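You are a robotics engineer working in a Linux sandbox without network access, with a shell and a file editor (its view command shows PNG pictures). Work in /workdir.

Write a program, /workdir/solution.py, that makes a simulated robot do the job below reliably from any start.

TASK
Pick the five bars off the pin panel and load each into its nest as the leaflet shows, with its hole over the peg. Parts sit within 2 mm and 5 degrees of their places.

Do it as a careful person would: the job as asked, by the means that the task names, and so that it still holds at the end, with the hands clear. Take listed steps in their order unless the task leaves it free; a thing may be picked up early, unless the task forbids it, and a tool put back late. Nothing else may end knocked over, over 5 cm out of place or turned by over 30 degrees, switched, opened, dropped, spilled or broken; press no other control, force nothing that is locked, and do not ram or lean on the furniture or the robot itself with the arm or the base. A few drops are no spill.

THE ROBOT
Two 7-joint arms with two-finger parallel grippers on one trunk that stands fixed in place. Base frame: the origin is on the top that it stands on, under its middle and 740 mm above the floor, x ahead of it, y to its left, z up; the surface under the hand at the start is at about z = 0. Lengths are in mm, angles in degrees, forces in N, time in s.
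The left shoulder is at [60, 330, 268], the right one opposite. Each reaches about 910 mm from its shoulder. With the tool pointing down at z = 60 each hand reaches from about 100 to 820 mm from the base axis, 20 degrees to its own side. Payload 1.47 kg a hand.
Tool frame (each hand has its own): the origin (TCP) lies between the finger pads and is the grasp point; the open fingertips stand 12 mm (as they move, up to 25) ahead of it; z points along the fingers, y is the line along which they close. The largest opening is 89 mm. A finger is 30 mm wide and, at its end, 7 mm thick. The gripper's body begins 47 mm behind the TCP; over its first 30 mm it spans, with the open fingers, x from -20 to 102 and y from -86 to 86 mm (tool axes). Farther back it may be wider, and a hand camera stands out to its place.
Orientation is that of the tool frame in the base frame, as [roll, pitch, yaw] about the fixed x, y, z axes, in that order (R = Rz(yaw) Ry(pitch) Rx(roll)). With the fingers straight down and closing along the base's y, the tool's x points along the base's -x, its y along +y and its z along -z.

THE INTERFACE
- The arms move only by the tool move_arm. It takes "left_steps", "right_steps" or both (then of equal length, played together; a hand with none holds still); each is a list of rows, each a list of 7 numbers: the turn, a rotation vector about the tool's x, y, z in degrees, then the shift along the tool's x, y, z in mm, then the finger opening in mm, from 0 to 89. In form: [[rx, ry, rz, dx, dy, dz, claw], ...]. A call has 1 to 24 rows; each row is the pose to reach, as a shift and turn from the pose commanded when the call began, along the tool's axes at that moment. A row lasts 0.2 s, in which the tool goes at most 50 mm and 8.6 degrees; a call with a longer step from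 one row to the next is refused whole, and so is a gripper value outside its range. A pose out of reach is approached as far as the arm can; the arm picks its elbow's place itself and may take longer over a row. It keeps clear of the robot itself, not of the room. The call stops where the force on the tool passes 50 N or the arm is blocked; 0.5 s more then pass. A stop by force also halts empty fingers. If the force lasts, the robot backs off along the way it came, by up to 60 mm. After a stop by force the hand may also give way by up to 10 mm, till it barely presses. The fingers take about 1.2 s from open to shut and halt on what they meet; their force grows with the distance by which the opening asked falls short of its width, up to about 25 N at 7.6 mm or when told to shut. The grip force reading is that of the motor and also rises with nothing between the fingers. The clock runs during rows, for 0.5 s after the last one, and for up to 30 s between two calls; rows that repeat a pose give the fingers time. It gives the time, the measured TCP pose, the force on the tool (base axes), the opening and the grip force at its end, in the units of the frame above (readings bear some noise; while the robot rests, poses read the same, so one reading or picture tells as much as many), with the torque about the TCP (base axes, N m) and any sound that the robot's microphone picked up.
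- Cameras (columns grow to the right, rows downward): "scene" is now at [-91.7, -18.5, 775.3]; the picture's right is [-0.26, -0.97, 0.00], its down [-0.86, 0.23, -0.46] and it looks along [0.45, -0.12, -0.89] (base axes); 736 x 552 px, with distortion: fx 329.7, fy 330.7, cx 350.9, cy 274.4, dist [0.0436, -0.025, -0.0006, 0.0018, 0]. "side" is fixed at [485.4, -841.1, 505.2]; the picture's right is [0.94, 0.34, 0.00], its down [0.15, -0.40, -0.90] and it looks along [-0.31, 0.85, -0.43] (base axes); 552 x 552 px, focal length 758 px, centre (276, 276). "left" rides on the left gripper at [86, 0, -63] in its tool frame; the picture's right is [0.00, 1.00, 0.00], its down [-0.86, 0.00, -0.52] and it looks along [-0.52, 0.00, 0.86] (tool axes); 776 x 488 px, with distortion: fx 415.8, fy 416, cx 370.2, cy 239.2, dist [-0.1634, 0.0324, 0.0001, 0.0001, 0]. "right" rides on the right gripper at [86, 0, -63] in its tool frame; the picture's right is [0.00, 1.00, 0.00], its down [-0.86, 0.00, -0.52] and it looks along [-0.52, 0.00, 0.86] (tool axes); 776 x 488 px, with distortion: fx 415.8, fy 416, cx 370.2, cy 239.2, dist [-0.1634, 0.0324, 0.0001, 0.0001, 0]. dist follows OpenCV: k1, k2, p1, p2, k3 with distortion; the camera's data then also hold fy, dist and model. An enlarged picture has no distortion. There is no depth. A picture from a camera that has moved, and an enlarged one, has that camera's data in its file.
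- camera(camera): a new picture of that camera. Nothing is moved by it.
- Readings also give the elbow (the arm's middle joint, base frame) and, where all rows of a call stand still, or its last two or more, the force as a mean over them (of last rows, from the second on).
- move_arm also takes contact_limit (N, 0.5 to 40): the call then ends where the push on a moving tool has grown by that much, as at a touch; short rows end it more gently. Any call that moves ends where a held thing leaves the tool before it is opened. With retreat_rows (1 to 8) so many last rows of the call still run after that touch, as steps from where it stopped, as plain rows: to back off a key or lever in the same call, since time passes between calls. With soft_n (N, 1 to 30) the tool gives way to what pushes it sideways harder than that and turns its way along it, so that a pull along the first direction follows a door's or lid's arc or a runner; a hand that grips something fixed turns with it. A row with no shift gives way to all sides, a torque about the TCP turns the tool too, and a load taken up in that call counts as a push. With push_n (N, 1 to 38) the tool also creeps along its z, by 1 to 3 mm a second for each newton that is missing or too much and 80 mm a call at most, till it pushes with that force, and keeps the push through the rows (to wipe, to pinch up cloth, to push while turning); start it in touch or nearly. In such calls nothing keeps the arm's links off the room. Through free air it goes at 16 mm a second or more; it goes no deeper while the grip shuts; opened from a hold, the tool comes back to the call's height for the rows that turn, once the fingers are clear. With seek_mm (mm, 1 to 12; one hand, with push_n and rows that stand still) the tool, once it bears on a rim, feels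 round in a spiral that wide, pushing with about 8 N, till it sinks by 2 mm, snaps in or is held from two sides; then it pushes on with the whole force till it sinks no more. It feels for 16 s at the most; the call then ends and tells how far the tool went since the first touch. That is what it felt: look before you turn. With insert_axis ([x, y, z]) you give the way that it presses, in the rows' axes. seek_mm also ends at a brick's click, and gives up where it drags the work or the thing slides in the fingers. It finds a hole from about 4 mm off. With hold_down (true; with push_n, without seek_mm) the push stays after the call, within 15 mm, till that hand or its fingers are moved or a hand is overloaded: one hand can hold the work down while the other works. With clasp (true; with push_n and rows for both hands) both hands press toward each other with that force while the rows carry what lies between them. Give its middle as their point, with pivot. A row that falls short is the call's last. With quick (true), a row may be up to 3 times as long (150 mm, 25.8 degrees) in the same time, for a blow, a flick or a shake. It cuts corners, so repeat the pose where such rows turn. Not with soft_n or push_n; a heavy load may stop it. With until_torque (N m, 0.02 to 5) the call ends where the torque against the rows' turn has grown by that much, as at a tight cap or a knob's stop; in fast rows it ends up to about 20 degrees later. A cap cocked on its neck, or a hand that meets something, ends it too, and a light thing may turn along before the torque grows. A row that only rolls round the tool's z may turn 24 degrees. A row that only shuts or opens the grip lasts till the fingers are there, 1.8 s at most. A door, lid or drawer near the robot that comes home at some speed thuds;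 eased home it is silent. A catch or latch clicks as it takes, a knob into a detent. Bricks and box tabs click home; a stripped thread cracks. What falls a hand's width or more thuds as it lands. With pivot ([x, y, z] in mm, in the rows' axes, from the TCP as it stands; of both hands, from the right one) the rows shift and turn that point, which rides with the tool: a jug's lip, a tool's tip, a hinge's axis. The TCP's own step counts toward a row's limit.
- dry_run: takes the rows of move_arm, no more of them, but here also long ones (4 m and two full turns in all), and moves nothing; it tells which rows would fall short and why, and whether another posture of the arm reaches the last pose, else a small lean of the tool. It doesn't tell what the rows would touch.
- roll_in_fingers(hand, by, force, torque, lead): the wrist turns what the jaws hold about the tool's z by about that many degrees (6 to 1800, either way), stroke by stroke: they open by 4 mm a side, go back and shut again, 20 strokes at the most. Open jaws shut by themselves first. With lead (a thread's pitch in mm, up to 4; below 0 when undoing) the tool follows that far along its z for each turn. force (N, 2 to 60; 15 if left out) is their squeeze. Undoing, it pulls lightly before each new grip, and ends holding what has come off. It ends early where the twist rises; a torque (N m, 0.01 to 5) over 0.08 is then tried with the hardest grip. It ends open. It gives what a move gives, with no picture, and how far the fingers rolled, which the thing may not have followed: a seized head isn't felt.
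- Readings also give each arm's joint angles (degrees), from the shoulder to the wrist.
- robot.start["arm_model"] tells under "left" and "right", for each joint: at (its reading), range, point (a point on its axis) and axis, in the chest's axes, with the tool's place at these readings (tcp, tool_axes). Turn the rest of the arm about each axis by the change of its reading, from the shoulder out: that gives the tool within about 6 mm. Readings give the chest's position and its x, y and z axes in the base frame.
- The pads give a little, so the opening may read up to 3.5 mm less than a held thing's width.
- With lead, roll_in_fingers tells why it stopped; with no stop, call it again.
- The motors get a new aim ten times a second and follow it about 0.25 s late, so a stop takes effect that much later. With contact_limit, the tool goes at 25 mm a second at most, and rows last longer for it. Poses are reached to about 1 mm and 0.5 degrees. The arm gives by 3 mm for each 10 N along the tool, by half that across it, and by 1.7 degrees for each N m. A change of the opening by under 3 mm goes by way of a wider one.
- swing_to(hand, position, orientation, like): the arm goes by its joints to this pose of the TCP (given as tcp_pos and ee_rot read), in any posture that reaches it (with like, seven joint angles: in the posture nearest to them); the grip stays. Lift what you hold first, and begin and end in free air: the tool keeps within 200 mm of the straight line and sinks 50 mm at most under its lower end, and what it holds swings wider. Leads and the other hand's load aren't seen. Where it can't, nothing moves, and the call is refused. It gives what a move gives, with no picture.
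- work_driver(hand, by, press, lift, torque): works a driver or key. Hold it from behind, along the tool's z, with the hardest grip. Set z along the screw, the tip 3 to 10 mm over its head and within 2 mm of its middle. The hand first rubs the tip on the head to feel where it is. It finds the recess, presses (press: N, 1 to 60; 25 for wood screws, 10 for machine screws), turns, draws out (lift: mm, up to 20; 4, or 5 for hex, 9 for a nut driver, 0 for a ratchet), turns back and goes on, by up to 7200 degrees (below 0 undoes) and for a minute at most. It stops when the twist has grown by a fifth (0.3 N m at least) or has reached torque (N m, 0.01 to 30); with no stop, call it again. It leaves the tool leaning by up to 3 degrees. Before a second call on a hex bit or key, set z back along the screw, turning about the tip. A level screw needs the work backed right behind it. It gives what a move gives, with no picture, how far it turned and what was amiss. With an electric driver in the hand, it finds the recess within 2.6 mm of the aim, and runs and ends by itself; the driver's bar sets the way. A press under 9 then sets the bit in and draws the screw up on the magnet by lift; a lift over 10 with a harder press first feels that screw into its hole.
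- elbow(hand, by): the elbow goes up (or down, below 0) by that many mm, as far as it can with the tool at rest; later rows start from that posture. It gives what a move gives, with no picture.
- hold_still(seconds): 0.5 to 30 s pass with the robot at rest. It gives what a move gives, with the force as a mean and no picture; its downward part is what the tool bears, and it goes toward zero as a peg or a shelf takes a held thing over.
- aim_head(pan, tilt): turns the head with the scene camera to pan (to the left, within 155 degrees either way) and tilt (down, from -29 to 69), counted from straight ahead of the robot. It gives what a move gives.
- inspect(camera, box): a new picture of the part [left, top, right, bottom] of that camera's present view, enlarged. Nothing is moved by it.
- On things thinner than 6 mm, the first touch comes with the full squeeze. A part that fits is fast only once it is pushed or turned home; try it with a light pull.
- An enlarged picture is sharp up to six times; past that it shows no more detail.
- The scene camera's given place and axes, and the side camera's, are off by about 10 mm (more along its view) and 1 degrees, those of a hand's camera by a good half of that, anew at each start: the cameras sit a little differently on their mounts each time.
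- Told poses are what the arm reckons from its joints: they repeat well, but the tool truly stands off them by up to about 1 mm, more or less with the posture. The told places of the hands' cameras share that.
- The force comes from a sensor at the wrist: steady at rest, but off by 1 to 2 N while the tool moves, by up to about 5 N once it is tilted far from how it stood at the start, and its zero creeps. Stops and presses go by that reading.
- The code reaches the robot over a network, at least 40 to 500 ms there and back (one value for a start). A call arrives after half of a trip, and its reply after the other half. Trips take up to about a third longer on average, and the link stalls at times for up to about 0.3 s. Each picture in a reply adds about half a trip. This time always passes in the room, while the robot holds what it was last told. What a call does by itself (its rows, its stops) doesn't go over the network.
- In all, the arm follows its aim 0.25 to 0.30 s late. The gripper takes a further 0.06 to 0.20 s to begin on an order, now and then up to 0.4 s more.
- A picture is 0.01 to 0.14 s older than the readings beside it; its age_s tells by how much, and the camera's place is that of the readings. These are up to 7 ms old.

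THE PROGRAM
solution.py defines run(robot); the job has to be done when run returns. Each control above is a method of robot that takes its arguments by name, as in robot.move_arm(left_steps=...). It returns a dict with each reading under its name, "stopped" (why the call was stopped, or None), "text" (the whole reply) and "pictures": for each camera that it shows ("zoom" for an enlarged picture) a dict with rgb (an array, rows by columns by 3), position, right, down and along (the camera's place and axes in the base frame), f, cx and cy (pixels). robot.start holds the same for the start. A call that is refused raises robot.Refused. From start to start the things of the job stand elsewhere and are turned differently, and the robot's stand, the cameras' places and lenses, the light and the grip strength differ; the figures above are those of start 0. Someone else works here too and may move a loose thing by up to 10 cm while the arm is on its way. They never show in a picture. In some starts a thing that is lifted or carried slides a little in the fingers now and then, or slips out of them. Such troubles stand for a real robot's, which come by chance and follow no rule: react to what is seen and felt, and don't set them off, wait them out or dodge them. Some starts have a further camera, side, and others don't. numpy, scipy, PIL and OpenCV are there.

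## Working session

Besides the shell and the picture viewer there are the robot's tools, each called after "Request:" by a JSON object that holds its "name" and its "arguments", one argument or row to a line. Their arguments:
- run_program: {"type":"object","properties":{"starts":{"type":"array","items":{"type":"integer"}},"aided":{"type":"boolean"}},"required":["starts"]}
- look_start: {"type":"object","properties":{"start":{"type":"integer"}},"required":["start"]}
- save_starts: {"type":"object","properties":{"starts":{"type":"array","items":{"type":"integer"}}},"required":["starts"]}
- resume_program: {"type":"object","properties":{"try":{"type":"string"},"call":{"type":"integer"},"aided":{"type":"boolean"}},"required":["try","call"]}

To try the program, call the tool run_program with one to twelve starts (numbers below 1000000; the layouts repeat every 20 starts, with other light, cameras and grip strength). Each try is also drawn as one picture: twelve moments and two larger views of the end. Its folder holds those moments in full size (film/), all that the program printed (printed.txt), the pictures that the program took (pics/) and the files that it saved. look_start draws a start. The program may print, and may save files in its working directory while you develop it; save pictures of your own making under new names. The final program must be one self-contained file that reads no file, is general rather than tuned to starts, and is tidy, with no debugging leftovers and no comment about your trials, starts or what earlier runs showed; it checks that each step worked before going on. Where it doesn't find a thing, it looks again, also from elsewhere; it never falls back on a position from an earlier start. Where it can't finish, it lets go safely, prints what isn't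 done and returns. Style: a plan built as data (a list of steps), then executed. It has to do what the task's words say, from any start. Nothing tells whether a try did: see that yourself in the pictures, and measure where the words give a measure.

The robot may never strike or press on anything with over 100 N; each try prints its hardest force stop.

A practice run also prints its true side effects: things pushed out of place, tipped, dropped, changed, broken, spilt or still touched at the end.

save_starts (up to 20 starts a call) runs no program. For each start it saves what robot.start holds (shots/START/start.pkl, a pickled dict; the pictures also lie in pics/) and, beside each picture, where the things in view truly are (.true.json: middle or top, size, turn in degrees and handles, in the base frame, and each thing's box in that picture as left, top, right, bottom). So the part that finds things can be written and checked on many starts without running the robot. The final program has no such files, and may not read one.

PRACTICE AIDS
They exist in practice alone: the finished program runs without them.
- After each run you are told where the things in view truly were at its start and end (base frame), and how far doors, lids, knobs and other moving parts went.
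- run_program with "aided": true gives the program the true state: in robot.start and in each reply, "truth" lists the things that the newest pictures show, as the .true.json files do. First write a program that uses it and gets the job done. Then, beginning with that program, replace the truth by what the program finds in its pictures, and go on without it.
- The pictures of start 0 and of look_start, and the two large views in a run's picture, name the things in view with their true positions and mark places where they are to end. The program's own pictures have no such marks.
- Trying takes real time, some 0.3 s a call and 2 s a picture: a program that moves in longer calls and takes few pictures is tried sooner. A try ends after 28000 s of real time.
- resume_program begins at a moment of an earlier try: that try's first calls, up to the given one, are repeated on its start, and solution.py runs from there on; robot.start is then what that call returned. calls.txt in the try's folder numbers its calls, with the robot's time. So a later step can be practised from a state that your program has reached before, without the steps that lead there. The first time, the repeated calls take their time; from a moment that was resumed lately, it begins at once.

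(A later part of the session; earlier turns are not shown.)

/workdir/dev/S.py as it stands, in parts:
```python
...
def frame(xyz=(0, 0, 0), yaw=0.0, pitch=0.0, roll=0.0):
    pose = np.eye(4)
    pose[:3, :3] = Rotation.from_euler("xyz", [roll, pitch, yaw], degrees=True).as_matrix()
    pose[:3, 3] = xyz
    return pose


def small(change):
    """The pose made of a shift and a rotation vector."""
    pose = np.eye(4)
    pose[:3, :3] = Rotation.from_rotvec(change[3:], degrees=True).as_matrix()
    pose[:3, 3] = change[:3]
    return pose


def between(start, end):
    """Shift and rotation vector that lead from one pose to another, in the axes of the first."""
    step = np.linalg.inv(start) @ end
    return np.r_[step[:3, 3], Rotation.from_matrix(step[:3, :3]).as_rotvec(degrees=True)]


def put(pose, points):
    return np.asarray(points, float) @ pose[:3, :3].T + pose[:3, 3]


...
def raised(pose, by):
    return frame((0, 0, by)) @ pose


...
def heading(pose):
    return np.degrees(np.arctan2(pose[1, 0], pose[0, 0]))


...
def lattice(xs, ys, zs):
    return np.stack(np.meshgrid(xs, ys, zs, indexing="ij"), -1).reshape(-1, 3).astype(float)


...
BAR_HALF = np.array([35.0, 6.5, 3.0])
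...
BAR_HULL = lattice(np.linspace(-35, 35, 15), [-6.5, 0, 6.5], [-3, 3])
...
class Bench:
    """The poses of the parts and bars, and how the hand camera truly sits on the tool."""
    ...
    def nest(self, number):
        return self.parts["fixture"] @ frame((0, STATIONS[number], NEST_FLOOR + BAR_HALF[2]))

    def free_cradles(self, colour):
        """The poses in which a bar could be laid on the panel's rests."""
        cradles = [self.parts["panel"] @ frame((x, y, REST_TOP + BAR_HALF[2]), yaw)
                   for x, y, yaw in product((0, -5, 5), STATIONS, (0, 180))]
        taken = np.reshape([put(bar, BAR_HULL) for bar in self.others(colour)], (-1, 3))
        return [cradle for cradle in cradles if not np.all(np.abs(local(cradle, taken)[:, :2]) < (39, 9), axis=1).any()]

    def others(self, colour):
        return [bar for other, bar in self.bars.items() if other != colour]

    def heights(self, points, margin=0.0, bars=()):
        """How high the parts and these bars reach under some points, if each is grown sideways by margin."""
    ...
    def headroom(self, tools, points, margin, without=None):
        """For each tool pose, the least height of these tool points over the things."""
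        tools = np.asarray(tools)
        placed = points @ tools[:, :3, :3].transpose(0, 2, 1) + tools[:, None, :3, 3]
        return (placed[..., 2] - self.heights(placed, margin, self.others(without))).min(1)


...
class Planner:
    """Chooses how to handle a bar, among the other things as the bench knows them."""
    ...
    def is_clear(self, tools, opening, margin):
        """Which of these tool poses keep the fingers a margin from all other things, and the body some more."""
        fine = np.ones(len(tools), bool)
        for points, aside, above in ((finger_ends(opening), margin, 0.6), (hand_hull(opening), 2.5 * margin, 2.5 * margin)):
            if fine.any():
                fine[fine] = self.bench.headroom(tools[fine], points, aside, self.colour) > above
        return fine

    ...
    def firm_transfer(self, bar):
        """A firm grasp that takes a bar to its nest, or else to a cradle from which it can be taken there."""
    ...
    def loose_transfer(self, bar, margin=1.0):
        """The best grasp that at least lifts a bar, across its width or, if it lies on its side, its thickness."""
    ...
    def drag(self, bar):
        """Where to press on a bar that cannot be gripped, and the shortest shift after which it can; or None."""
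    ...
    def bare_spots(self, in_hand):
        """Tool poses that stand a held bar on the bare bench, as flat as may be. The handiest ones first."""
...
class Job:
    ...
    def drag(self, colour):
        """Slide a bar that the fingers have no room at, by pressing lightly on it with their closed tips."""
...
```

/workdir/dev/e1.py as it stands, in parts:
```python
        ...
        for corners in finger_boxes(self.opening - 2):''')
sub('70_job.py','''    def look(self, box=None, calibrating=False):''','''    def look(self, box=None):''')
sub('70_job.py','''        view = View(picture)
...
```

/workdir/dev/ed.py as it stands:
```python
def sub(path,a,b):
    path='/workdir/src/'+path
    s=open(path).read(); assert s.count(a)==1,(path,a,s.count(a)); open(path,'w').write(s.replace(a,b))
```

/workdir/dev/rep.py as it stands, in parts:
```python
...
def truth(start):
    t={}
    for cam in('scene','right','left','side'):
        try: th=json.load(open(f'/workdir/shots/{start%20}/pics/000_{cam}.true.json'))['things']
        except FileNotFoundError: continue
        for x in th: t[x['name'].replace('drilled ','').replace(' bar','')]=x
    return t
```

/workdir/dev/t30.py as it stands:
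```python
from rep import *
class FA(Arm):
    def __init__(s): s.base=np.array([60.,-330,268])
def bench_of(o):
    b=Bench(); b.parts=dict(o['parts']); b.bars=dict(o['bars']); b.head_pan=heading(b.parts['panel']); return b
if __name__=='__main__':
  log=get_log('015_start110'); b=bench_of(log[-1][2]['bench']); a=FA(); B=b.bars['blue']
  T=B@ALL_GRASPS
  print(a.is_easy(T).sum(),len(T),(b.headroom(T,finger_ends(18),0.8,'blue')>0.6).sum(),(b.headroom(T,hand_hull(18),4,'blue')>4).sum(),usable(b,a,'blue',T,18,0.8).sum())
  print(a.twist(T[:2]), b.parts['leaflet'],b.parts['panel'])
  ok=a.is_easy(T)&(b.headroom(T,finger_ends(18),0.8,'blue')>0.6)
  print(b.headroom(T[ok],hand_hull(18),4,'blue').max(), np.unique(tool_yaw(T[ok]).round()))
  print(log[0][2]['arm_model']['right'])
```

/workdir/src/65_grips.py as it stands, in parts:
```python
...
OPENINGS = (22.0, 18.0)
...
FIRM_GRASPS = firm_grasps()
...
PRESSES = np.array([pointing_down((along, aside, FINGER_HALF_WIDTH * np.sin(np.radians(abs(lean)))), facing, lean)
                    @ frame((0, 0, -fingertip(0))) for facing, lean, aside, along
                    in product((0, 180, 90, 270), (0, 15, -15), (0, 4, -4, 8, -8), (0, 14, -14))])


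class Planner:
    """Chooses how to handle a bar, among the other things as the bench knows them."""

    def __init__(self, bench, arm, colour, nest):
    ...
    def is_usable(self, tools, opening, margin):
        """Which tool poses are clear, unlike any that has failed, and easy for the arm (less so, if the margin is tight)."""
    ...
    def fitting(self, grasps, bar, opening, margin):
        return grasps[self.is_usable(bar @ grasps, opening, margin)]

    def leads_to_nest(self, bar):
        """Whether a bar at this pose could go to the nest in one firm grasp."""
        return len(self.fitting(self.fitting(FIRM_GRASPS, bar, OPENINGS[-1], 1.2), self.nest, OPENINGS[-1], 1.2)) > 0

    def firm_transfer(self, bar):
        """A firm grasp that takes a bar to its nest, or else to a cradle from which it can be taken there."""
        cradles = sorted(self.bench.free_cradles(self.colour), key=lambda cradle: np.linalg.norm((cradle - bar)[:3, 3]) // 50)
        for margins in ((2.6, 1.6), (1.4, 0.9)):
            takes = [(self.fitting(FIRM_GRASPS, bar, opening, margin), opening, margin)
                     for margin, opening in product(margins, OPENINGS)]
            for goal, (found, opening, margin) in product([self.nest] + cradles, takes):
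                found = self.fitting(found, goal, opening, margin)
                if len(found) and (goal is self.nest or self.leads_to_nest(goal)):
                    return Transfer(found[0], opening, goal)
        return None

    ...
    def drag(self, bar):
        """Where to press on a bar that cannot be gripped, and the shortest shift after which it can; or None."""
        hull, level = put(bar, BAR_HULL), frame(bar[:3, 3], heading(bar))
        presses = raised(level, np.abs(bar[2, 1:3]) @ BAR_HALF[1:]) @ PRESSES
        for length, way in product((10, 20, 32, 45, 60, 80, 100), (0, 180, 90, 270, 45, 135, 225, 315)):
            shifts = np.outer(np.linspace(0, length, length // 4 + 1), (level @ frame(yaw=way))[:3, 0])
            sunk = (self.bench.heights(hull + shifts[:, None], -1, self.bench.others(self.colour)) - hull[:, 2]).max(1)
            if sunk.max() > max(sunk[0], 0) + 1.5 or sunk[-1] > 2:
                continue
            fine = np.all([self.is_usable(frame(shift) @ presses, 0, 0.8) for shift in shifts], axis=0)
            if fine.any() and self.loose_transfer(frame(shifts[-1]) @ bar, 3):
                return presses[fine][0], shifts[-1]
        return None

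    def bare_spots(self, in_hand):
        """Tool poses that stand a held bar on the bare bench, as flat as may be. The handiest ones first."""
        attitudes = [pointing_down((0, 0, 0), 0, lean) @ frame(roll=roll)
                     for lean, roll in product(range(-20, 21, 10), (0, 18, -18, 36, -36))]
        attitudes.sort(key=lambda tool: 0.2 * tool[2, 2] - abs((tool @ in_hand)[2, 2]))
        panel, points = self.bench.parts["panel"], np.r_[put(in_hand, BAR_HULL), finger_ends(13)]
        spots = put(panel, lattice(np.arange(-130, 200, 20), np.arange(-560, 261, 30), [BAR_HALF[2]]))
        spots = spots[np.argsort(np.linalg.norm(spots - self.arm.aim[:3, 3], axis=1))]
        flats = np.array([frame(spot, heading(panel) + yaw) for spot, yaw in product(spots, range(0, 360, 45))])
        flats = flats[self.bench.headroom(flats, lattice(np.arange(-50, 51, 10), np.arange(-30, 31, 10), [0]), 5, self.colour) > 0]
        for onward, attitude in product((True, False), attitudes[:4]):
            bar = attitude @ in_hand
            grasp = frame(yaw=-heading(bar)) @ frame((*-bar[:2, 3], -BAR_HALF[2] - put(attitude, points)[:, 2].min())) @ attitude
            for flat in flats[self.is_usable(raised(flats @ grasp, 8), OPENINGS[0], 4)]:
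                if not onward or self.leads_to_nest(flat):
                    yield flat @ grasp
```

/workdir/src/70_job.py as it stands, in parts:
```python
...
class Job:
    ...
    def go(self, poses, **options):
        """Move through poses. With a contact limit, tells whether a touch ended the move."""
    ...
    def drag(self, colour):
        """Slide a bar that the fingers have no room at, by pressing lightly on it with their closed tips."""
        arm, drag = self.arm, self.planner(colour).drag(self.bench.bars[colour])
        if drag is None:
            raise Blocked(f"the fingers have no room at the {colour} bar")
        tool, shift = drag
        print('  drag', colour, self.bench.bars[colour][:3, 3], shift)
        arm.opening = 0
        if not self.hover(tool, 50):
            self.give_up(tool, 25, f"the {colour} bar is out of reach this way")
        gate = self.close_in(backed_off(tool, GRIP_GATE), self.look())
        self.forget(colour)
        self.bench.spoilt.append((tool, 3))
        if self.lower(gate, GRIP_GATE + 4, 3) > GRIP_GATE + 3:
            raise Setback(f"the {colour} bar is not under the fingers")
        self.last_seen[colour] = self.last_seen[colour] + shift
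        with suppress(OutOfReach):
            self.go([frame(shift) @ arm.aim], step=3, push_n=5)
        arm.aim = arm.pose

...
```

```bash
cd /workdir; cut -c1-150 runs/021_start114/printed.txt | head -135
```

```text
  pick black z 33.9 tip [ 0.   0.  -4.5] lean -15 22.0 to [ 207.66 -314.95   48.96]
   refit black [ 0.18  0.14 -0.01  0.01  0.01  0.09] 0.83 1.0 0.0
   refit black [ 0.02 -0.12 -0.03  0.01  0.12  0.15] 0.91 0.99 0.25
   grip [-0.34  0.18 -0.12 -0.31  0.16 -0.02] 13.0
   hand black [ 0.04 -0.03 -0.09 -0.41  0.05 -0.08] 0.92 7
   hand black [ 0.01 -0.02 -0.11 -0.36  0.07 -0.06] 0.92 5
   down 0.3 [ 3.14  0.18 11.36 -0.13 -0.13 -0.04]
   refit black [ 0.27 -0.24  0.04 -0.    0.24  0.22] 0.7 0.87 0.5
  pick steel z 33.8 tip [ 0.  0. -7.] lean -9 22.0 to [ 207.6  -434.95   48.96]
   refit steel [-0.09 -0.1   0.01  0.   -0.06  0.07] 1.0 1.0 0.0
   refit steel [-0.08  0.01  0.    0.01 -0.12 -0.07] 1.0 1.0 0.25
   grip [ 0.29  0.47 -0.31  0.14 -0.3   0.01] 13.0
   [dry 89] (row 2: the arm would meet the robot's body; short by 0.0 mm and 9.0 degrees; another posture of the arm reach
   [dry 91] (row 11: the arm would meet the robot's body; short by 8.0 mm and 1.0 degrees; another posture of the arm reac
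   hand steel [-0.   -0.01 -0.21  0.26 -0.28  0.08] 1.0 14
   hand steel [-0.05  0.01 -0.16  0.19 -0.21  0.06] 1.0 11
   down 0.2 [-2.33 -0.29 11.51  0.17  0.   -0.15]
   refit steel [ 0.24 -0.23  0.04  0.01 -0.13 -0.07] 1.0 0.88 0.25
  pick blue z 26.9 tip [-4.5  0.  -2. ] lean 0 22.0 to [204.79 -85.04  33.95]
   refit blue [-0.1  -0.16  0.01 -0.01 -0.11 -0.04] 1.0 1.0 0.25
   refit blue [ 0.   -0.02 -0.02 -0.01 -0.05 -0.  ] 1.0 1.0 0.35
   grip [ 0.55 -0.28  0.15 -0.08 -0.12 -0.1 ] 13.0
   hand blue [ 0.01  0.02 -0.37 -0.09 -0.09 -0.07] 1.0 10
   hand blue [-0.04  0.02 -0.42 -0.2  -0.21 -0.08] 1.0 4
   down 0.9 [ 0.34 -0.33 12.36 -0.16 -0.12  0.22]
   refit blue [-0.62 -0.39 -0.   -0.   -0.   -0.2 ] 1.0 0.97 0.25
  pick blue z 33.9 tip [ 0.  0. -2.] lean 0 22.0 to [204.79 -85.04  33.95]
   refit blue [-0.04  0.05 -0.01 -0.    0.02 -0.14] 1.0 1.0 0.0
   refit blue [ 0.    0.08 -0.01 -0.    0.05  0.07] 1.0 1.0 0.25
   grip [ 0.18 -0.47 -0.4   0.13 -0.14 -0.13] 13.3
   hand blue [ 0.14  0.01 -0.1   0.04 -0.12 -0.16] 1.0 10
   hand blue [ 0.05 -0.   -0.09 -0.   -0.21 -0.13] 1.0 4
   down 0.3 [ 0.65 -1.11 11.74  0.07 -0.14 -0.23]
   refit blue [-0.4  -0.78 -0.01 -0.    0.04  0.19] 1.0 0.98 0.25
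  pick blue z 33.9 tip [ 0.  0. -2.] lean 0 22.0 to [204.79 -85.04  33.95]
   refit blue [ 0.06 -0.03 -0.01 -0.    0.04  0.01] 1.0 1.0 0.25
   refit blue [-0.03  0.16 -0.01  0.    0.02 -0.02] 1.0 1.0 0.35
   grip [ 0.26 -0.05 -0.16  0.04 -0.11  0.14] 13.0
   hand blue [ 0.15  0.01 -0.08 -0.04  0.   -0.12] 1.0 10
   hand blue [ 0.05 -0.   -0.11  0.06 -0.16 -0.11] 1.0 4
   down 0.1 [-0.03 -0.67 11.57 -0.01 -0.07  0.05]
   refit blue [ 0.29 -0.68 -0.    0.    0.03 -0.13] 1.0 1.0 0.25
  pick blue z 33.9 tip [ 0.  0. -2.] lean 0 22.0 to [204.79 -85.04  33.95]
   refit blue [ 0.06 -0.06  0.    0.   -0.01  0.16] 1.0 0.98 0.25
   refit blue [-0.07  0.06 -0.02 -0.    0.01 -0.05] 1.0 0.99 0.25
   grip [-0.09  0.18  0.27  0.04 -0.09 -0.09] 13.0
   hand blue [ 0.09  0.03 -0.39  0.04 -0.18 -0.1 ] 1.0 9
   hand blue [-0.17  0.06 -1.52  0.03 -2.47 -0.19] 1.0 4
   hand blue [ 0.04  0.02 -0.44  0.05 -0.27 -0.13] 1.0 4
   hand blue [ 0.04  0.02 -0.42  0.08 -0.25 -0.1 ] 1.0 4
   down 0.4 [ 0.45 -0.45 11.9  -0.02 -0.22  0.06]
   refit blue [-0.56 -0.74  0.   -0.   -0.04 -0.16] 1.0 0.98 0.25
  pick blue z 34.0 tip [ 0.  0. -2.] lean 0 22.0 to [204.79 -85.04  33.95]
   refit blue [-0.06  0.03 -0.   -0.    0.02  0.07] 1.0 1.0 0.0
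   refit blue [ 0.04  0.12  0.01 -0.    0.08 -0.06] 1.0 1.0 0.25
   grip [-0.05 -0.56 -0.38  0.04 -0.04 -0.23] 13.0
   hand blue [ 0.11  0.01  0.01 -0.06 -0.14 -0.12] 1.0 10
   hand blue [ 0.04  0.01 -0.01 -0.06 -0.27 -0.09] 1.0 4
   down 0.4 [ 0.23  0.15 11.86  0.1  -0.19  0.11]
   refit blue [-0.13 -0.33 -0.    0.   -0.01 -0.06] 1.0 1.0 0.25
  pick blue z 34.0 tip [ 0.  0. -2.] lean 0 22.0 to [204.79 -85.04  33.95]
   refit blue [-0.08 -0.    0.   -0.   -0.01 -0.1 ] 1.0 1.0 0.0
   refit blue [-0.03  0.04  0.   -0.   -0.02  0.08] 1.0 1.0 0.25
   grip [ 0.24 -0.32  0.17  0.04 -0.17 -0.13] 13.0
   hand blue [ 0.14 -0.   -0.44 -0.22  0.09 -0.1 ] 1.0 10
   hand blue [ 0.04 -0.   -0.46 -0.21 -0.07 -0.1 ] 1.0 4
   down 0.0 [ 0.26 -0.65 11.52  0.05 -0.24  0.13]
   refit blue [-0.29 -0.66 -0.    0.    0.01 -0.09] 1.0 0.98 0.0
  pick blue z 34.0 tip [ 0.  0. -2.] lean 0 22.0 to [204.79 -85.04  33.95]
   refit blue [ 0.07 -0.01 -0.01 -0.    0.04 -0.06] 1.0 1.0 0.0
   refit blue [-0.05  0.12 -0.02 -0.    0.04  0.  ] 1.0 1.0 0.25
   grip [-0.42  0.3  -0.12  0.36  0.08 -0.11] 13.0
   hand blue [ 0.13  0.   -0.42  0.1  -0.13 -0.08] 1.0 10
   hand blue [ 0.05  0.01 -0.45  0.15 -0.3  -0.08] 1.0 4
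   down 0.4 [ 0.34 -0.31 11.89  0.19 -0.2   0.11]
   refit blue [-0.17 -0.56 -0.01 -0.    0.05 -0.14] 1.0 0.97 0.25
  pick blue z 33.9 tip [ 0.  0. -2.] lean 0 22.0 to [204.79 -85.04  33.95]
   refit blue [ 0.01 -0.02 -0.01 -0.    0.05  0.01] 1.0 0.99 0.0
   refit blue [-0.01  0.09 -0.01  0.    0.05  0.  ] 1.0 1.0 0.25
   grip [-0.26 -0.19 -0.78  0.13  0.14  0.1 ] 13.0
   hand blue [ 0.11  0.02  0.41 -0.15 -0.24 -0.1 ] 1.0 10
   hand blue [ 0.02  0.02  0.38 -0.19 -0.37 -0.09] 1.0 4
   down 0.3 [ 0.32 -0.17 11.76  0.24 -0.21  0.33]
   refit blue [-0.46 -0.46  0.   -0.01 -0.02 -0.35] 1.0 0.99 0.25
  pick blue z 34.0 tip [ 0.  0. -2.] lean 0 22.0 to [204.79 -85.04  33.95]
   refit blue [ 0.04  0.02 -0.02 -0.    0.12 -0.02] 1.0 1.0 0.25
   refit blue [-0.01  0.15 -0.   -0.    0.06 -0.01] 1.0 1.0 0.25
   grip [ 0.17  0.65 -0.95 -0.06 -0.34 -0.15] 13.3
   hand blue [ 0.14  0.01 -0.02  0.09 -0.3  -0.07] 1.0 10
   hand blue [-0.16  0.05 -0.8   0.05 -2.03 -0.2 ] 1.0 4
   hand blue [ 0.06 -0.   -0.05 -0.05 -0.41 -0.1 ] 1.0 4
   hand blue [ 0.04 -0.   -0.04 -0.07 -0.43 -0.1 ] 1.0 4
   down -0.1 [ 0.05 -0.44 11.42  0.02 -0.17 -0.05]
   refit blue [-0.39 -0.42 -0.01 -0.    0.08  0.13] 1.0 1.0 0.0
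  pick blue z 33.9 tip [ 0.  0. -2.] lean 0 22.0 to [204.79 -85.04  33.95]
   refit blue [ 0.07 -0.   -0.    0.    0.03 -0.01] 1.0 1.0 0.0
   refit blue [-0.02  0.06 -0.    0.01  0.01 -0.06] 1.0 1.0 0.25
   grip [ 0.04 -0.46 -0.42 -0.05 -0.01 -0.09] 13.0
   hand blue [ 0.18 -0.02  0.   -0.34  0.06 -0.1 ] 1.0 10
   hand blue [ 0.08 -0.02 -0.05 -0.23 -0.13 -0.09] 1.0 4
   down 0.1 [ 0.18  0.02 11.64 -0.11  0.08 -0.07]
   refit blue [ 0.01 -0.02 -0.01 -0.    0.06  0.16] 1.0 1.0 0.25
  pick blue z 33.9 tip [ 0.  0. -2.] lean 0 22.0 to [204.79 -85.04  33.95]
   refit blue [-0.1   0.04 -0.   -0.    0.01 -0.12] 1.0 1.0 0.0
   refit blue [ 0.01  0.1   0.   -0.01  0.02  0.05] 0.99 1.0 0.25
   grip [-0.09 -0.12 -0.27 -0.07 -0.02 -0.08] 13.0
   hand blue [ 0.16 -0.   -0.17 -0.17 -0.07 -0.13] 1.0 9
   hand blue [ 0.08 -0.01 -0.18 -0.09 -0.18 -0.09] 1.0 4
   down 0.2 [ 0.08 -1.02 11.7   0.14 -0.09 -0.08]
   refit blue [-0.19 -0.87  0.    0.   -0.01 -0.04] 1.0 0.99 0.25
  pick blue z 34.0 tip [ 0.  0. -2.] lean 0 22.0 to [204.79 -85.04  33.95]
   refit blue [ 0.06 -0.   -0.01  0.    0.05  0.1 ] 1.0 1.0 0.0
   refit blue [ 0.    0.03 -0.01 -0.   -0.   -0.  ] 1.0 1.0 0.25
   grip [-0.14 -0.06 -0.43 -0.07 -0.1  -0.12] 13.3
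   hand blue [ 0.12  0.02 -0.26 -0.11 -0.14 -0.12] 1.0 10
   hand blue [ 0.05  0.01 -0.28  0.02 -0.26 -0.12] 1.0 4
   down 0.8 [-0.58 -0.06 12.27  0.12 -0.35 -0.03]
   refit blue [ 0.41 -0.31  0.   -0.   -0.02  0.13] 1.0 1.0 0.25
could not load the blue bar into nest 3: it failed too often
  pick red z 26.9 tip [-42.    0.   -0.6] lean -6 20.0 to None
   refit red [-0.27  0.12 -0.01  0.    0.01  0.07] 1.0 1.0 0.0
   refit red [-0.02  0.05 -0.03  0.    0.01 -0.04] 1.0 1.0 0.25
   grip [-0.36  0.3   0.23 -0.15 -0.06  0.15] 13.3
   aside [294.79 -75.1    5.35] [-0.   -0.17 -0.99]
   found red [294.85 -74.52   3.02] [ 0.04  0.03 89.93]
  pick red z 3.0 tip [ 0.  0. -2.] lean 0 22.0 to [ 207.56 -494.95   48.96]
   refit red [-0.42  0.03 -0.    0.    0.02 -0.  ] 1.0 1.0 0.25
   refit red [-0.03 -0.03 -0.02  0.    0.   -0.01] 1.0 1.0 0.25
   grip [-0.04 -0.42 -0.31 -0.02 -0.26 -0.2 ] 13.3
   [dry 521] (row 14: the arm would meet the robot's body; short by 0.0 mm and 3.0 degrees; another posture of the arm reac
   hand red [ 0.15 -0.02 -0.33 -0.2   0.03 -0.14] 1.0 9
   hand red [-0.01 -0.04 -0.27  0.15 -0.07 -0.09] 1.0 7
   down -0.1 [-0.42 -0.02 11.37  0.17  0.08  0.31]
   refit red [ 0.1  -0.15  0.03 -0.   -0.14 -0.37] 0.97 0.93 0.25
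  pick brass z 26.8 tip [ 9.  0. -2.] lean 0 22.0 to [199.87  34.96  33.95]
```

```bash
cd /workdir; cut -c1-150 runs/021_start105/printed.txt | grep -v '^   refit\|^   grip\|^   hand' | head -100
```

```text
  pick red z 34.0 tip [ 0.  0. -7.] lean 6 22.0 to [ 497.24 -486.33   48.99]
   down 0.4 [ 0.81 -0.61 11.84 -0.5  -0.16  0.08]
  pick black z 34.0 tip [ 0.  0. -7.] lean 0 22.0 to [ 370.1  -358.92   48.99]
   [dry 62] (row 8: joint 7 at its end ; short by 2.0 mm and 7.0 degrees; another posture of the arm
   down 0.5 [-0.68 -0.46 11.94 -0.06 -0.13  0.01]
  pick blue z 27.0 tip [-9.   0.  -0.5] lean -6 22.0 to [ 209.14 -194.71   34.03]
the blue bar is not where it was; trying again
   found blue [ 208.14 -225.47   26.97] [-0.01  0.07 50.41]
  pick blue z 27.0 tip [13.5 -0.  -0.6] lean -6 20.0 to None
   aside [ 268.98 -417.52    6.61] [ 0.01 -0.   -1.  ]
   found blue [ 271.08 -417.11    2.93] [  0.02  -0.03 -43.68]
  pick blue z 2.9 tip [ 0.  0. -2.] lean 0 22.0 to [ 412.48 -401.39   48.99]
   [dry 164] (row 1: the arm would meet the robot's body; short by 7.0 mm and 0.0 degrees; another posture of the arm reach
the blue bar is out of reach this way; trying again
  pick blue z 2.9 tip [ 0.  0. -2.] lean 0 22.0 to [ 412.48 -401.39   48.99]
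   [dry 173] (row 1: the arm would meet the robot's body; short by 8.0 mm and 0.0 degrees; another posture of the arm reach
the blue bar is out of reach this way; trying again
  pick blue z 2.9 tip [-6.  0.  1.] lean -12 20.0 to None
   aside [ 254.82 -431.64    4.05] [-0.13 -0.12 -0.98]
   found blue [ 255.96 -432.1     2.99] [-0.01  0.01 44.79]
  pick blue z 3.0 tip [ 0.  0. -2.] lean 0 22.0 to [ 412.48 -401.39   48.99]
   [dry 210] (row 22: the arm would meet the robot's body; short by 10.0 mm and 0.0 degrees; another posture of the arm rea
   [dry 212] (row 18: the arm would meet the robot's body; short by 7.0 mm and 0.0 degrees; another posture of the arm reac
   [dry 217] (row 4: joint 3, 7 at its end ; short by 1.0 mm and 3.0 degrees; another posture of the 
   [dry 219] (row 19: the arm would meet the robot's body; short by 19.0 mm and 0.0 degrees; another posture of the arm rea
   [dry 221] (row 8: joint 3, 7 at its end ; short by 2.0 mm and 8.0 degrees; another posture of the 
   [dry 223] (row 19: the arm would meet the robot's body; short by 20.0 mm and 0.0 degrees; another posture of the arm rea
   [dry 225] (row 9: joint 3, 7 at its end ; short by 2.0 mm and 8.0 degrees; another posture of the 
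   [dry 233] (row 1: the arm would meet the robot's body; short by 19.0 mm and 0.0 degrees; another posture of the arm reac
the blue bar is out of reach this way; trying again
  pick blue z 3.0 tip [ 0.  0. -2.] lean 0 22.0 to [ 412.48 -401.39   48.99]
   [dry 242] (row 1: the arm would meet the robot's body; short by 20.0 mm and 0.0 degrees; another posture of the arm reac
the blue bar is out of reach this way; trying again
  pick blue z 3.0 tip [-6.  0.  1.] lean -12 20.0 to None
   aside [ 276.01 -452.88    4.3 ] [-0.12 -0.12 -0.99]
   found blue [ 276.89 -453.03    2.97] [-0.01  0.   44.39]
  pick blue z 3.0 tip [ 0.  0. -2.] lean 0 22.0 to [ 412.48 -401.39   48.99]
   down 0.4 [-0.08 -0.04 11.93  0.16 -0.28  0.23]
  pick steel z 27.0 tip [ 0.  0. -2.] lean 0 22.0 to [ 454.86 -443.86   48.99]
   [dry 338] (row 22: joint 3, 7 at its end ; short by 2.0 mm and 4.0 degrees; another posture of the
   down -0.1 [-0.28 -0.76 11.4   0.06  0.16  0.05]
  pick brass z 26.9 tip [-4.5  0.  -1.2] lean 3 22.0 to [ 120.85 -113.29   34.03]
   down 0.2 [ 0.7   0.19 11.64 -0.13 -0.14 -0.41]
  pick brass z 34.0 tip [ 0.  0. -7.] lean 0 22.0 to [ 327.71 -316.45   48.99]
the brass bar has left the fingers; trying again
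   found brass [ 131.17 -131.03   34.33] [  35.45   -6.54 -176.32]
  pick brass z 34.3 tip [ 4.5  0.  -0.5] lean -6 18.0 to [ 163.23 -155.76   34.03]
the brass bar is out of reach this way; trying again
  pick brass z 34.3 tip [ 6.   0.  -1.2] lean -9 18.0 to [ 74.93 -74.34  34.03]
the brass bar does not lie as it seemed; trying again
  pick brass z 33.5 tip [-1.5  -0.75 -2.07] lean -6 22.5 to None
   aside [135.13  -0.17   6.67] [-0.23 -0.21 -0.95]
   found brass [136.84  -1.95   3.02] [ -0.05  -0.12 -44.72]
  pick brass z 3.0 tip [ 0.  0. -2.] lean 0 22.0 to [ 327.71 -316.45   48.99]
   [stop 494] stopped in row 19 (right hand): the held thing left the tool; the commanded pose is now the measured one
the brass bar has left the fingers; trying again
   found brass [ 153.51 -152.13   27.03] [ -0.04   0.   163.44]
  pick brass z 27.0 tip [-9.  0. -2.] lean 0 18.0 to [ 159.69 -159.29   34.03]
   down -0.3 [ 1.68  0.15 11.1  -0.01  0.01  0.15]
  pick brass z 34.0 tip [ 0.  0. -7.] lean 6 22.0 to [ 327.71 -316.45   48.99]
   down 0.2 [ 0.72 -0.4  11.64  0.07 -0.04 -0.29]
   check red 0.79 1.0 1.0
   check brass 1.27 1.0 0.93
   check blue 0.25 0.98 0.97
   check black 1.25 0.87 0.57
   check steel 0.56 0.99 0.98
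all five bars are in their nests
```

```bash
cd /workdir/dev; cat > e2.py <<'E'
from ed import sub
sub('65_grips.py','''    def leads_to_nest(self, bar):
        """Whether a bar at this pose could go to the nest in one firm grasp."""
        return len(self.fitting(self.fitting(FIRM_GRASPS, bar, OPENINGS[-1], 1.2), self.nest, OPENINGS[-1], 1.2)) > 0
''','''    def leads_to_nest(self, bar, margin):
        """Whether a bar at this pose could go to the nest in one firm grasp."""
        grasps = self.fitting(FIRM_GRASPS, bar, OPENINGS[-1], margin)
        return len(self.fitting(grasps, self.nest, OPENINGS[-1], margin)) > 0
''')
sub('65_grips.py','''        cradles = sorted(self.bench.free_cradles(self.colour), key=lambda cradle: np.linalg.norm((cradle - bar)[:3, 3]) // 50)
''','''        cradles = [cradle for cradle in self.bench.free_cradles(self.colour) if np.linalg.norm(between(bar, cradle)) > 3]
        cradles.sort(key=lambda cradle: np.linalg.norm((cradle - bar)[:3, 3]) // 50)
''')
sub('65_grips.py','''self.leads_to_nest(goal)):''','''self.leads_to_nest(goal, min(margins) + 0.4)):''')
sub('65_grips.py','''self.leads_to_nest(flat):''','''self.leads_to_nest(flat, 1.3):''')
sub('65_grips.py','''        spots = spots[np.argsort(''','''        spots = spots[np.linalg.norm((spots - self.arm.base)[:, :2], axis=1) > 300]
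        spots = spots[np.argsort(''')
E
python e2.py; cat t42.py; cat t45.py
```

```text
from t30 import *
import time
a=FA(); a.aim=frame((200,-200,112))
for run in ('015_start100','015_start110','015_start103','015_start113','015_start106','015_start102','015_start105','015_start107'):
    log=get_log(run); k=next(k for k,(n,kw,o) in enumerate(log) if not isinstance(o,str) and len(o.get('bench',{}).get('bars',{}))>=4)
    b=bench_of(log[k][2]['bench']); end=bench_of(log[-1][2]['bench']); del log
    for n,c in enumerate(['brass','black','blue','steel','red']):
        if c not in b.bars: continue
        t=time.time(); P=Planner(b,a,c,b.nest(n)); tr=P.firm_transfer(b.bars[c]) or P.loose_transfer(b.bars[c])
        print(run,c,round(b.bars[c][2,3]),None if tr is None else (put(tr.grasp,[0,0,24.7]),tr.opening,None if tr.goal is None else round(tr.goal[2,3])),'nest grasps',len(P.fitting(FIRM_GRASPS,P.nest,18,1.2)),len(P.fitting(FIRM_GRASPS,P.nest,22,2.6)),round(time.time()-t,1))
from fdbg import *
from t30 import FA
import warnings; warnings.simplefilter('ignore')
C={**pickle.load(open('cand0.pkl','rb')),**pickle.load(open('cand1.pkl','rb'))}
a=FA(); n={'brass':0,'black':1,'blue':2,'steel':3,'red':4}
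for i,d in enumerate(pickle.load(open('/workdir/dev/fallen2.pkl','rb'))):
    b=Bench(); b.parts=dict(d['parts']); b.head_pan=heading(b.parts['panel']); c=d['colour']
    if d['start']==43: b.parts['leaflet']=b.parts['leaflet']@frame((25,0,0))
    b.bars={k:frame(t['centre'],t['yaw']+90) for k,t in {**d['others'],**d['bars']}.items() if k!=c}
    T=C[i]['T']
    if d['t']['tilt'] in (0,180): T=frame((*T[:2,3],d['t']['centre'][2]),heading(T))
    if i==29: T=[B for l in C[i]['leads'][:1] for B in l[4]][0]
    b.bars[c]=T; P=Planner(b,a,c,b.nest(n[c])); t=time.time(); tr=P.firm_transfer(T) or P.loose_transfer(T); msg=''
    if tr is None: dr=P.drag(T); msg='DRAG '+str(None if dr is None else dr[1])
    else:
        msg=f"{put(tr.grasp,[0,0,24.7])} {tr.opening} tilt {np.degrees(np.arccos(-(T@tr.grasp)[2,2])):.0f} -> {None if tr.goal is None else round(tr.goal[2,3])}"
        if tr.goal is None:
            a.aim=raised(T@tr.grasp,60); ih=np.linalg.inv(tr.grasp); s=next(P.bare_spots(ih),None)
            msg+=' spot '+('None' if s is None else desc(s@ih)+' tilt %.0f'%np.degrees(np.arccos(-s[2,2])))
    print(i,c,desc(T),'|',msg,f'{time.time()-t:.0f}s',flush=True)
```

```bash
cd /workdir/dev; cat t30.py | head -30; cat > t53.py <<'E'
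from t30 import *
import time,warnings; warnings.simplefilter('ignore')
CL={'A':([0,4,9,11,15,19],(205,75,0),(208,-275,0)),'B':([6,10,12,14,17],(205,-25,0),(207.7,-375,0)),
    'C':([1,2,3,5,7,8,16,18],(162.7,-155.7,45),(412.3,-401.3,45)),'D':([13],(198.2,-120.2,45),(447.6,-365.7,45))}
N={'brass':0,'black':1,'blue':2,'steel':3,'red':4}
def layout(s):
    _,p,f=next(v for v in CL.values() if s in v[0]); t=truth(s); b=Bench()
    L=t['leaflet']; h=L['yaw']+90
    b.parts={'panel':frame((*p[:2],0),p[2]),'fixture':frame((*f[:2],0),f[2]),'leaflet':frame((*L['centre'][:2],0),h)@frame((-77,0,0))}
    b.head_pan=p[2]
    for c in N:
        x=t[c]; T=frame(x['centre'],x['yaw']+90+(180 if x['tilt']>90 else 0))
        if 3<x['tilt']<90:
            T=min((T@frame(pitch=s_*x['tilt']) for s_ in(1,-1)),key=lambda T:(b.heights(put(T,BAR_HULL),-1)-put(T,BAR_HULL)[:,2]).max())
        b.bars[c]=T
    return b
def play(b,a,rng):
    out=[]
    for rnd in range(3):
        todo=sorted((c for c in N if np.abs(between(b.nest(N[c]),b.bars[c])).max()>1),key=lambda c:-b.bars[c][2,3])
        for c in todo:
            P=Planner(b,a,c,b.nest(N[c])); s=c[:3]+':'
            for k in range(6):
                T=b.bars[c]; tr=P.firm_transfer(T) or P.loose_transfer(T)
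                if tr is None:
                    dr=P.drag(T)
                    if dr is None: s+='X'; break
                    b.bars[c]=frame(dr[1])@T; s+='d'; continue
                if tr.goal is None:
                    a.aim=raised(T@tr.grasp,60); ih=np.linalg.inv(tr.grasp); sp=next(P.bare_spots(ih),None)
                    B=sp@ih; b.bars[c]=frame((*B[:2,3],3),heading(B)); s+='a'; continue
                m=next(m for m in(2.6,1.6,1.4,.9,0) if P.is_clear(np.array([T@tr.grasp,tr.goal@tr.grasp]),tr.opening,m).all())
                if tr.goal is P.nest: b.bars[c]=P.nest; s+='N'+('' if m>1.5 else f'({m})'); break
                b.bars[c]=tr.goal@frame((rng.uniform(-.8,.8),rng.uniform(-.8,.8),0),rng.uniform(-.5,.5)); s+='c'+('' if m>1.5 else f'({m})')
            out.append(s)
    return out
if __name__=='__main__':
    rng=np.random.default_rng(0); a=FA()
    for s in range(20):
        t=time.time(); b=layout(s); print(s,' '.join(play(b,a,rng)),f'{time.time()-t:.0f}s',flush=True)
E
time python t53.py
```

```text
from rep import *
class FA(Arm):
    def __init__(s): s.base=np.array([60.,-330,268])
def bench_of(o):
    b=Bench(); b.parts=dict(o['parts']); b.bars=dict(o['bars']); b.head_pan=heading(b.parts['panel']); return b
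if __name__=='__main__':
  log=get_log('015_start110'); b=bench_of(log[-1][2]['bench']); a=FA(); B=b.bars['blue']
  T=B@ALL_GRASPS
  print(a.is_easy(T).sum(),len(T),(b.headroom(T,finger_ends(18),0.8,'blue')>0.6).sum(),(b.headroom(T,hand_hull(18),4,'blue')>4).sum(),usable(b,a,'blue',T,18,0.8).sum())
  print(a.twist(T[:2]), b.parts['leaflet'],b.parts['panel'])
  ok=a.is_easy(T)&(b.headroom(T,finger_ends(18),0.8,'blue')>0.6)
  print(b.headroom(T[ok],hand_hull(18),4,'blue').max(), np.unique(tool_yaw(T[ok]).round()))
  print(log[0][2]['arm_model']['right'])
0 bla:N blu:N ste:N bra:N red:cN 1s
1 bra:N blu:N ste:N bla:cN red:N 0s
2 red:N bra:cN bla:cN blu:cN ste:cN 1s
3 bla:N blu:cN bra:cN ste:N red:cN 1s
4 bra:N ste:N bla:N blu:cN red:cN 1s
5 bla:N red:N bra:cN blu:cN ste:N 0s
6 blu:N ste:N bla:cN bra:cN red:N 1s
7 ste:N bla:cN blu:cN bra:N red:cN 1s
8 bra:N blu:N bla:cN ste:cN red:cN 1s
9 bra:cN bla:N blu:N ste:N red:N 1s
10 bla:N bra:ccN blu:cN ste:cN red:cN 2s
11 blu:N ste:N bra:cN bla:c(0.9)N red:cN 1s
12 bra:N bla:N blu:N red:N ste:c(0.9)N 1s
13 bra:N bla:N red:N blu:N ste:cN 0s
14 bla:N ste:N bra:cN blu:cN red:cN 1s
15 bra:N bla:N blu:N ste:N red:cN 1s
16 bra:N bla:N blu:N ste:N red:cN 0s
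17 bra:N bla:N blu:N red:N ste:cN 1s
18 red:N bra:cN bla:N blu:cN ste:N 0s
19 bla:N red:N bra:cN blu:cN ste:cN 1s
real	0m20.219s
user	0m36.845s
sys	0m0.435s
```

```bash
cd /workdir/dev; cat > t54.py <<'E'
from t53 import *
import collections
rng=np.random.default_rng(int(sys.argv[1])); a=FA(); mode=sys.argv[2]; bad=[]
for it in range(int(sys.argv[3])):
    s=rng.integers(20); b=layout(s); c=list(N)[rng.integers(5)]
    for o in N:
        if o!=c and rng.random()<0.45: b.bars[o]=b.nest(N[o])
    while True:
        if mode=='panel': T=b.parts['panel']@frame((rng.uniform(-45,30),rng.uniform(-150,150),27),rng.choice([0,180])+rng.uniform(-20,20))
        elif mode=='any': T=b.parts['panel']@frame((rng.uniform(-45,30),rng.uniform(-150,150),27),rng.uniform(0,360))
        else: T=b.parts['panel']@frame((rng.uniform(-150,170),rng.uniform(-560,230),3),rng.uniform(0,360))
        H=put(T,lattice(np.linspace(-35,35,36),[-6.5,-3,0,3,6.5],[-3]))
        if (b.heights(H,0.2,b.others(c))-H[:,2]).max()<0.1 and b.heights(T[None,:3,3])[0]>T[2,3]-3.1 and np.linalg.norm(T[:2,3]-(60,-330))>130: break
    b.bars[c]=T; b0=dict(b.bars); t=time.time(); out=play(b,a,rng); done=all(np.abs(between(b.nest(N[c]),b.bars[c])).max()<1 for c in N)
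    if not done or any(x in ''.join(o[4:] for o in out) for x in 'dX'): print(it,'L',s,c,xyy(np.linalg.inv(b.parts['panel'])@T),'DONE' if done else 'FAIL',' '.join(out),f'{time.time()-t:.0f}s',flush=True)
    if not done: bad.append((s,c,b0))
pickle.dump(bad,open(f'bad_{mode}.pkl','wb')); print(mode,len(bad),'bad')
E
export OMP_NUM_THREADS=1 OPENBLAS_NUM_THREADS=1; (timeout 500 python t54.py 1 panel 200 > /tmp/p1.txt 2>&1 &) ; sleep 2; timeout 250 python t54.py 2 any 120; timeout 250 python t54.py 3 bench 120; cat /tmp/p1.txt
```

```text
55 L 8 red [65.5, 4.1, -87.5] DONE bra:N blu:N ste:cN red:dN 3s
bench 0 bad
33 L 13 red [-21.3, 145.2, -163.1] DONE bra:N bla:N blu:N ste:cN red:daN 8s
```

```bash
cd /workdir/dev; cat /tmp/p1.txt; ps aux | grep t54 | head; sed -i 's/^    while True:/    for _ in range(300):/; s/^    b.bars\[c\]=T; b0/    else: continue\n    b.bars[c]=T; b0/' t54.py; pkill -f t54.py; export OMP_NUM_THREADS=1 OPENBLAS_NUM_THREADS=1; (timeout 280 python t54.py 1 panel 150 > /tmp/p1.txt 2>&1 &) ; timeout 280 python t54.py 2 any 150; cat /tmp/p1.txt
```

```text
33 L 13 red [-21.3, 145.2, -163.1] DONE bra:N bla:N blu:N ste:cN red:daN 8s
agent     6344  0.0  0.0   7696  3208 ?        S    00:58   0:00 timeout 500 python t54.py 1 panel 200
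agent     6369  0.0  0.0   4320  2676 ?        S    01:06   0:00 grep t54
33 L 13 red [-21.3, 145.2, -163.1] DONE bra:N bla:N blu:N ste:cN red:daN 10s
```

```bash
cd /workdir/dev; pkill -f t54.py; export OMP_NUM_THREADS=1 OPENBLAS_NUM_THREADS=1; sed -i 's/^import collections/import faulthandler/; s/^    s=rng.integers(20)/    faulthandler.dump_traceback_later(20,exit=True); print(it,end=" ",file=sys.stderr,flush=True); s=rng.integers(20)/' t54.py; timeout 100 python t54.py 2 any 150 2>&1 | tail -20
```

```text
0 1 2 3 4 Timeout (0:00:20)!
Thread 0x00007f1a4bacc780 (most recent call first):
  File "/workdir/dev/S.py", line 911 in heights
  File "/workdir/dev/S.py", line 927 in headroom
  File "/workdir/dev/S.py", line 1125 in is_clear
  File "/workdir/dev/S.py", line 1134 in is_usable
  File "/workdir/dev/S.py", line 1138 in fitting
  File "/workdir/dev/S.py", line 1142 in leads_to_nest
  File "/workdir/dev/S.py", line 1205 in bare_spots
  File "/workdir/dev/t53.py", line 30 in play
  File "/workdir/dev/t54.py", line 15 in <module>
```

```bash
cd /workdir/dev; cat > e3.py <<'E'
from ed import sub
sub('65_grips.py','''        for onward, attitude in product((True, False), attitudes[:4]):
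''','''        for attitude in attitudes[:4]:
''')
sub('65_grips.py','''            for flat in flats[self.is_usable(raised(flats @ grasp, 8), OPENINGS[0], 4)]:
                if not onward or self.leads_to_nest(flat, 1.3):
                    yield flat @ grasp''','''            nearest = flats[self.is_usable(raised(flats @ grasp, 8), OPENINGS[0], 4)][:80]
            yield from (flat @ grasp for flat in sorted(nearest, key=lambda flat: not self.leads_to_nest(flat, 1.3)))
''')
E
python e3.py; export OMP_NUM_THREADS=1 OPENBLAS_NUM_THREADS=1; sed -i 's/print(it,end=" ",file=sys.stderr,flush=True); //; s/later(20/later(60/' t54.py; python -c "import lib"; (timeout 280 python t54.py 1 panel 130 > /tmp/p1.txt 2>&1 &) ; sleep 3; timeout 280 python t54.py 2 any 130; cat /tmp/p1.txt
```

```text
22 L 1 black [-30.7, 146.2, -137.0] DONE bra:N blu:N ste:N bla:daN red:N 6s
35 L 5 black [13.0, 149.9, 4.1] DONE red:N bla:daN blu:cN ste:N 8s
33 L 13 red [-21.3, 145.2, -163.1] DONE bra:N bla:N blu:N ste:cN red:daN 16s
53 L 8 blue [-32.3, 142.6, 3.0] DONE bra:N blu:daN ste:cN red:cN 8s
```

```bash
cd /workdir/dev; cat > e4.py <<'E'
from ed import sub
sub('65_grips.py','''in product((0, 180, 90, 270), (0, 15, -15), (0, 4, -4, 8, -8), (0, 14, -14))])
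''','''in product((0, 180, 90, 270), (0, 15, -15), (0, 4, -4, 8, -8), (0, 14, -14))])
# Shifts and turns by which a bar may be slid, in a level frame at its middle. The small ones first.
DRAGS = sorted(((length * np.cos(way), length * np.sin(way), 0, 0, 0, turn) for length, way, turn in product(
    (5, 10, 20, 32, 45, 60, 80, 100), np.radians(np.arange(0, 360, 45)), (0, 20, -20, 40, -40)) if length < 25 or not turn),
    key=np.linalg.norm)
''')
sub('65_grips.py','''        """Where to press on a bar that cannot be gripped, and the shortest shift after which it can; or None."""
        hull, level = put(bar, BAR_HULL), frame(bar[:3, 3], heading(bar))
        presses = raised(level, np.abs(bar[2, 1:3]) @ BAR_HALF[1:]) @ PRESSES
        for length, way in product((10, 20, 32, 45, 60, 80, 100), (0, 180, 90, 270, 45, 135, 225, 315)):
            shifts = np.outer(np.linspace(0, length, length // 4 + 1), (level @ frame(yaw=way))[:3, 0])
            sunk = (self.bench.heights(hull + shifts[:, None], -1, self.bench.others(self.colour)) - hull[:, 2]).max(1)
            if sunk.max() > max(sunk[0], 0) + 1.5 or sunk[-1] > 2:
                continue
            fine = np.all([self.is_usable(frame(shift) @ presses, 0, 0.8) for shift in shifts], axis=0)
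            if fine.any() and self.loose_transfer(frame(shifts[-1]) @ bar, 3):
                return presses[fine][0], shifts[-1]
        return None
''','''        """Where to press on a bar that cannot be gripped, and the least motion after which it can; or None."""
        level = frame(bar[:3, 3], heading(bar))
        presses = raised(level, np.abs(bar[2, 1:3]) @ BAR_HALF[1:]) @ PRESSES
        for change in DRAGS:
            shares = np.linspace(0, 1, int(np.linalg.norm(change)) // 4 + 1)
            way = np.array([level @ small(np.multiply(change, share)) @ np.linalg.inv(level) for share in shares])
            sunk = -self.bench.headroom(way @ bar, BAR_HULL, -1, self.colour)
            if sunk.max() > max(sunk[0], 0) + 1.5 or sunk[-1] > 2:
                continue
            fine = np.all([self.is_usable(motion @ presses, 0, 0.8) for motion in way], axis=0)
            if fine.any() and self.loose_transfer(way[-1] @ bar, 3):
                return presses[fine][0], way[-1]
        return None
''')
sub('70_job.py','''        tool, shift = drag
        print('  drag', colour, self.bench.bars[colour][:3, 3], shift)''','''        tool, motion = drag
        print('  drag', colour, self.bench.bars[colour][:3, 3], between(self.bench.bars[colour], motion @ self.bench.bars[colour]))''')
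sub('70_job.py','''        self.last_seen[colour] = self.last_seen[colour] + shift
        with suppress(OutOfReach):
            self.go([frame(shift) @ arm.aim], step=3, push_n=5)''','''        self.last_seen[colour] = put(motion, self.last_seen[colour])
        with suppress(OutOfReach):
            self.go([motion @ arm.aim], step=3, push_n=5)''')
E
python e4.py; sed -i "s/frame(dr\[1\])@T/dr[1]@T/" t53.py; sed -i "s/None if dr is None else dr\[1\]/None if dr is None else between(T,dr[1]@T)/" t45.py; time timeout 500 python t45.py | grep -v "tilt .* -> [0-9]"
```

```text
0 blue [ 209.4 -183.7   31. ] r0 p0 y-0 | DRAG [20.  0.  0.  0.  0.  0.] 10s
3 steel [ 193.6 -349.5   35. ] r0 p0 y46 | DRAG [ -7.07  -7.07   0.     0.     0.   -20.  ] 8s
5 red [340.  -18.    6.6] r89 p0 y-162 | [ 0.  -5.7 -0. ] 13.0 tilt 1 -> None spot [374.2  -5.6  12.6] r54 p0 y135 tilt 36 10s
6 brass [219.7  91.2  27. ] r0 p0 y-90 | [-16.5   0.    4.2] 20.0 tilt 24 -> None spot [294.3  84.4   5.4] r0 p-4 y-90 tilt 20 6s
12 red [ 220.3 -197.9   27. ] r0 p0 y-174 | [18.   0.   1.8] 20.0 tilt 12 -> None spot [198.5 -63.6   4.2] r0 p2 y135 tilt 10 5s
14 black [ 165.5 -159.1   37.2] r41 p0 y-134 | [ 0.   -1.03 -2.82] 22.5 tilt 21 -> None spot [198.5 -63.6   7.1] r2 p0 y135 tilt 18 5s
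15 blue [ 413.9 -398.5   35. ] r0 p0 y-53 | [30.   0.  -2.2] 20.0 tilt 0 -> None spot [ 516.2 -382.     3. ] r0 p0 y-45 tilt 0 7s
18 steel [ 132.  -142.5   27. ] r0 p0 y135 | [-7.5  0.   4.2] 20.0 tilt 24 -> None spot [176.8 -42.5   5.4] r0 p-4 y135 tilt 20 5s
21 brass [ 195.4 -191.4   27. ] r0 p0 y138 | [-7.5  0.   7.4] 20.0 tilt 36 -> None spot [148.5  14.   12.5] r0 p-16 y135 tilt 20 6s
29 black [208.9  23.   34.9] r-86 p-6 y-26 | [-3.   5.7 -0. ] 13.0 tilt 4 -> None spot [294.7  25.1  12.9] r-54 p-5 y90 tilt 36 10s
33 steel [ 194.2 -208.5    3. ] r0 p0 y2 | DRAG [45.  0.  0.  0.  0. -0.] 6s
34 black [ 165.3 -194.7    3. ] r0 p0 y1 | DRAG None 2s
36 red [ 213.3 -505.    35. ] r0 p0 y119 | [-30.   0.  -3.] 20.0 tilt 6 -> None spot [ 234.4 -585.     7.8] r0 p-4 y-0 tilt 10 6s
38 brass [239.4   2.1  27. ] r0 p0 y-44 | [27.   0.  -2.2] 20.0 tilt 0 -> None spot [314.9  14.9   3. ] r0 p0 y-0 tilt 0 6s
39 brass [ 195.5 -120.3   30.6] r89 p-0 y175 | [ 0.  -4.9 -0. ] 13.0 tilt 1 -> None spot [226.    7.   12.1] r54 p0 y45 tilt 36 9s
41 red [ 506.9 -426.9   32.9] r11 p-0 y45 | DRAG [20.   -0.   -0.02 -0.    0.   -0.  ] 22s
43 blue [ 317.  -255.2    3. ] r0 p0 y-134 | DRAG [45.  0.  0.  0.  0.  0.] 9s
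real	2m28.082s
user	4m12.032s
sys	0m4.193s
```

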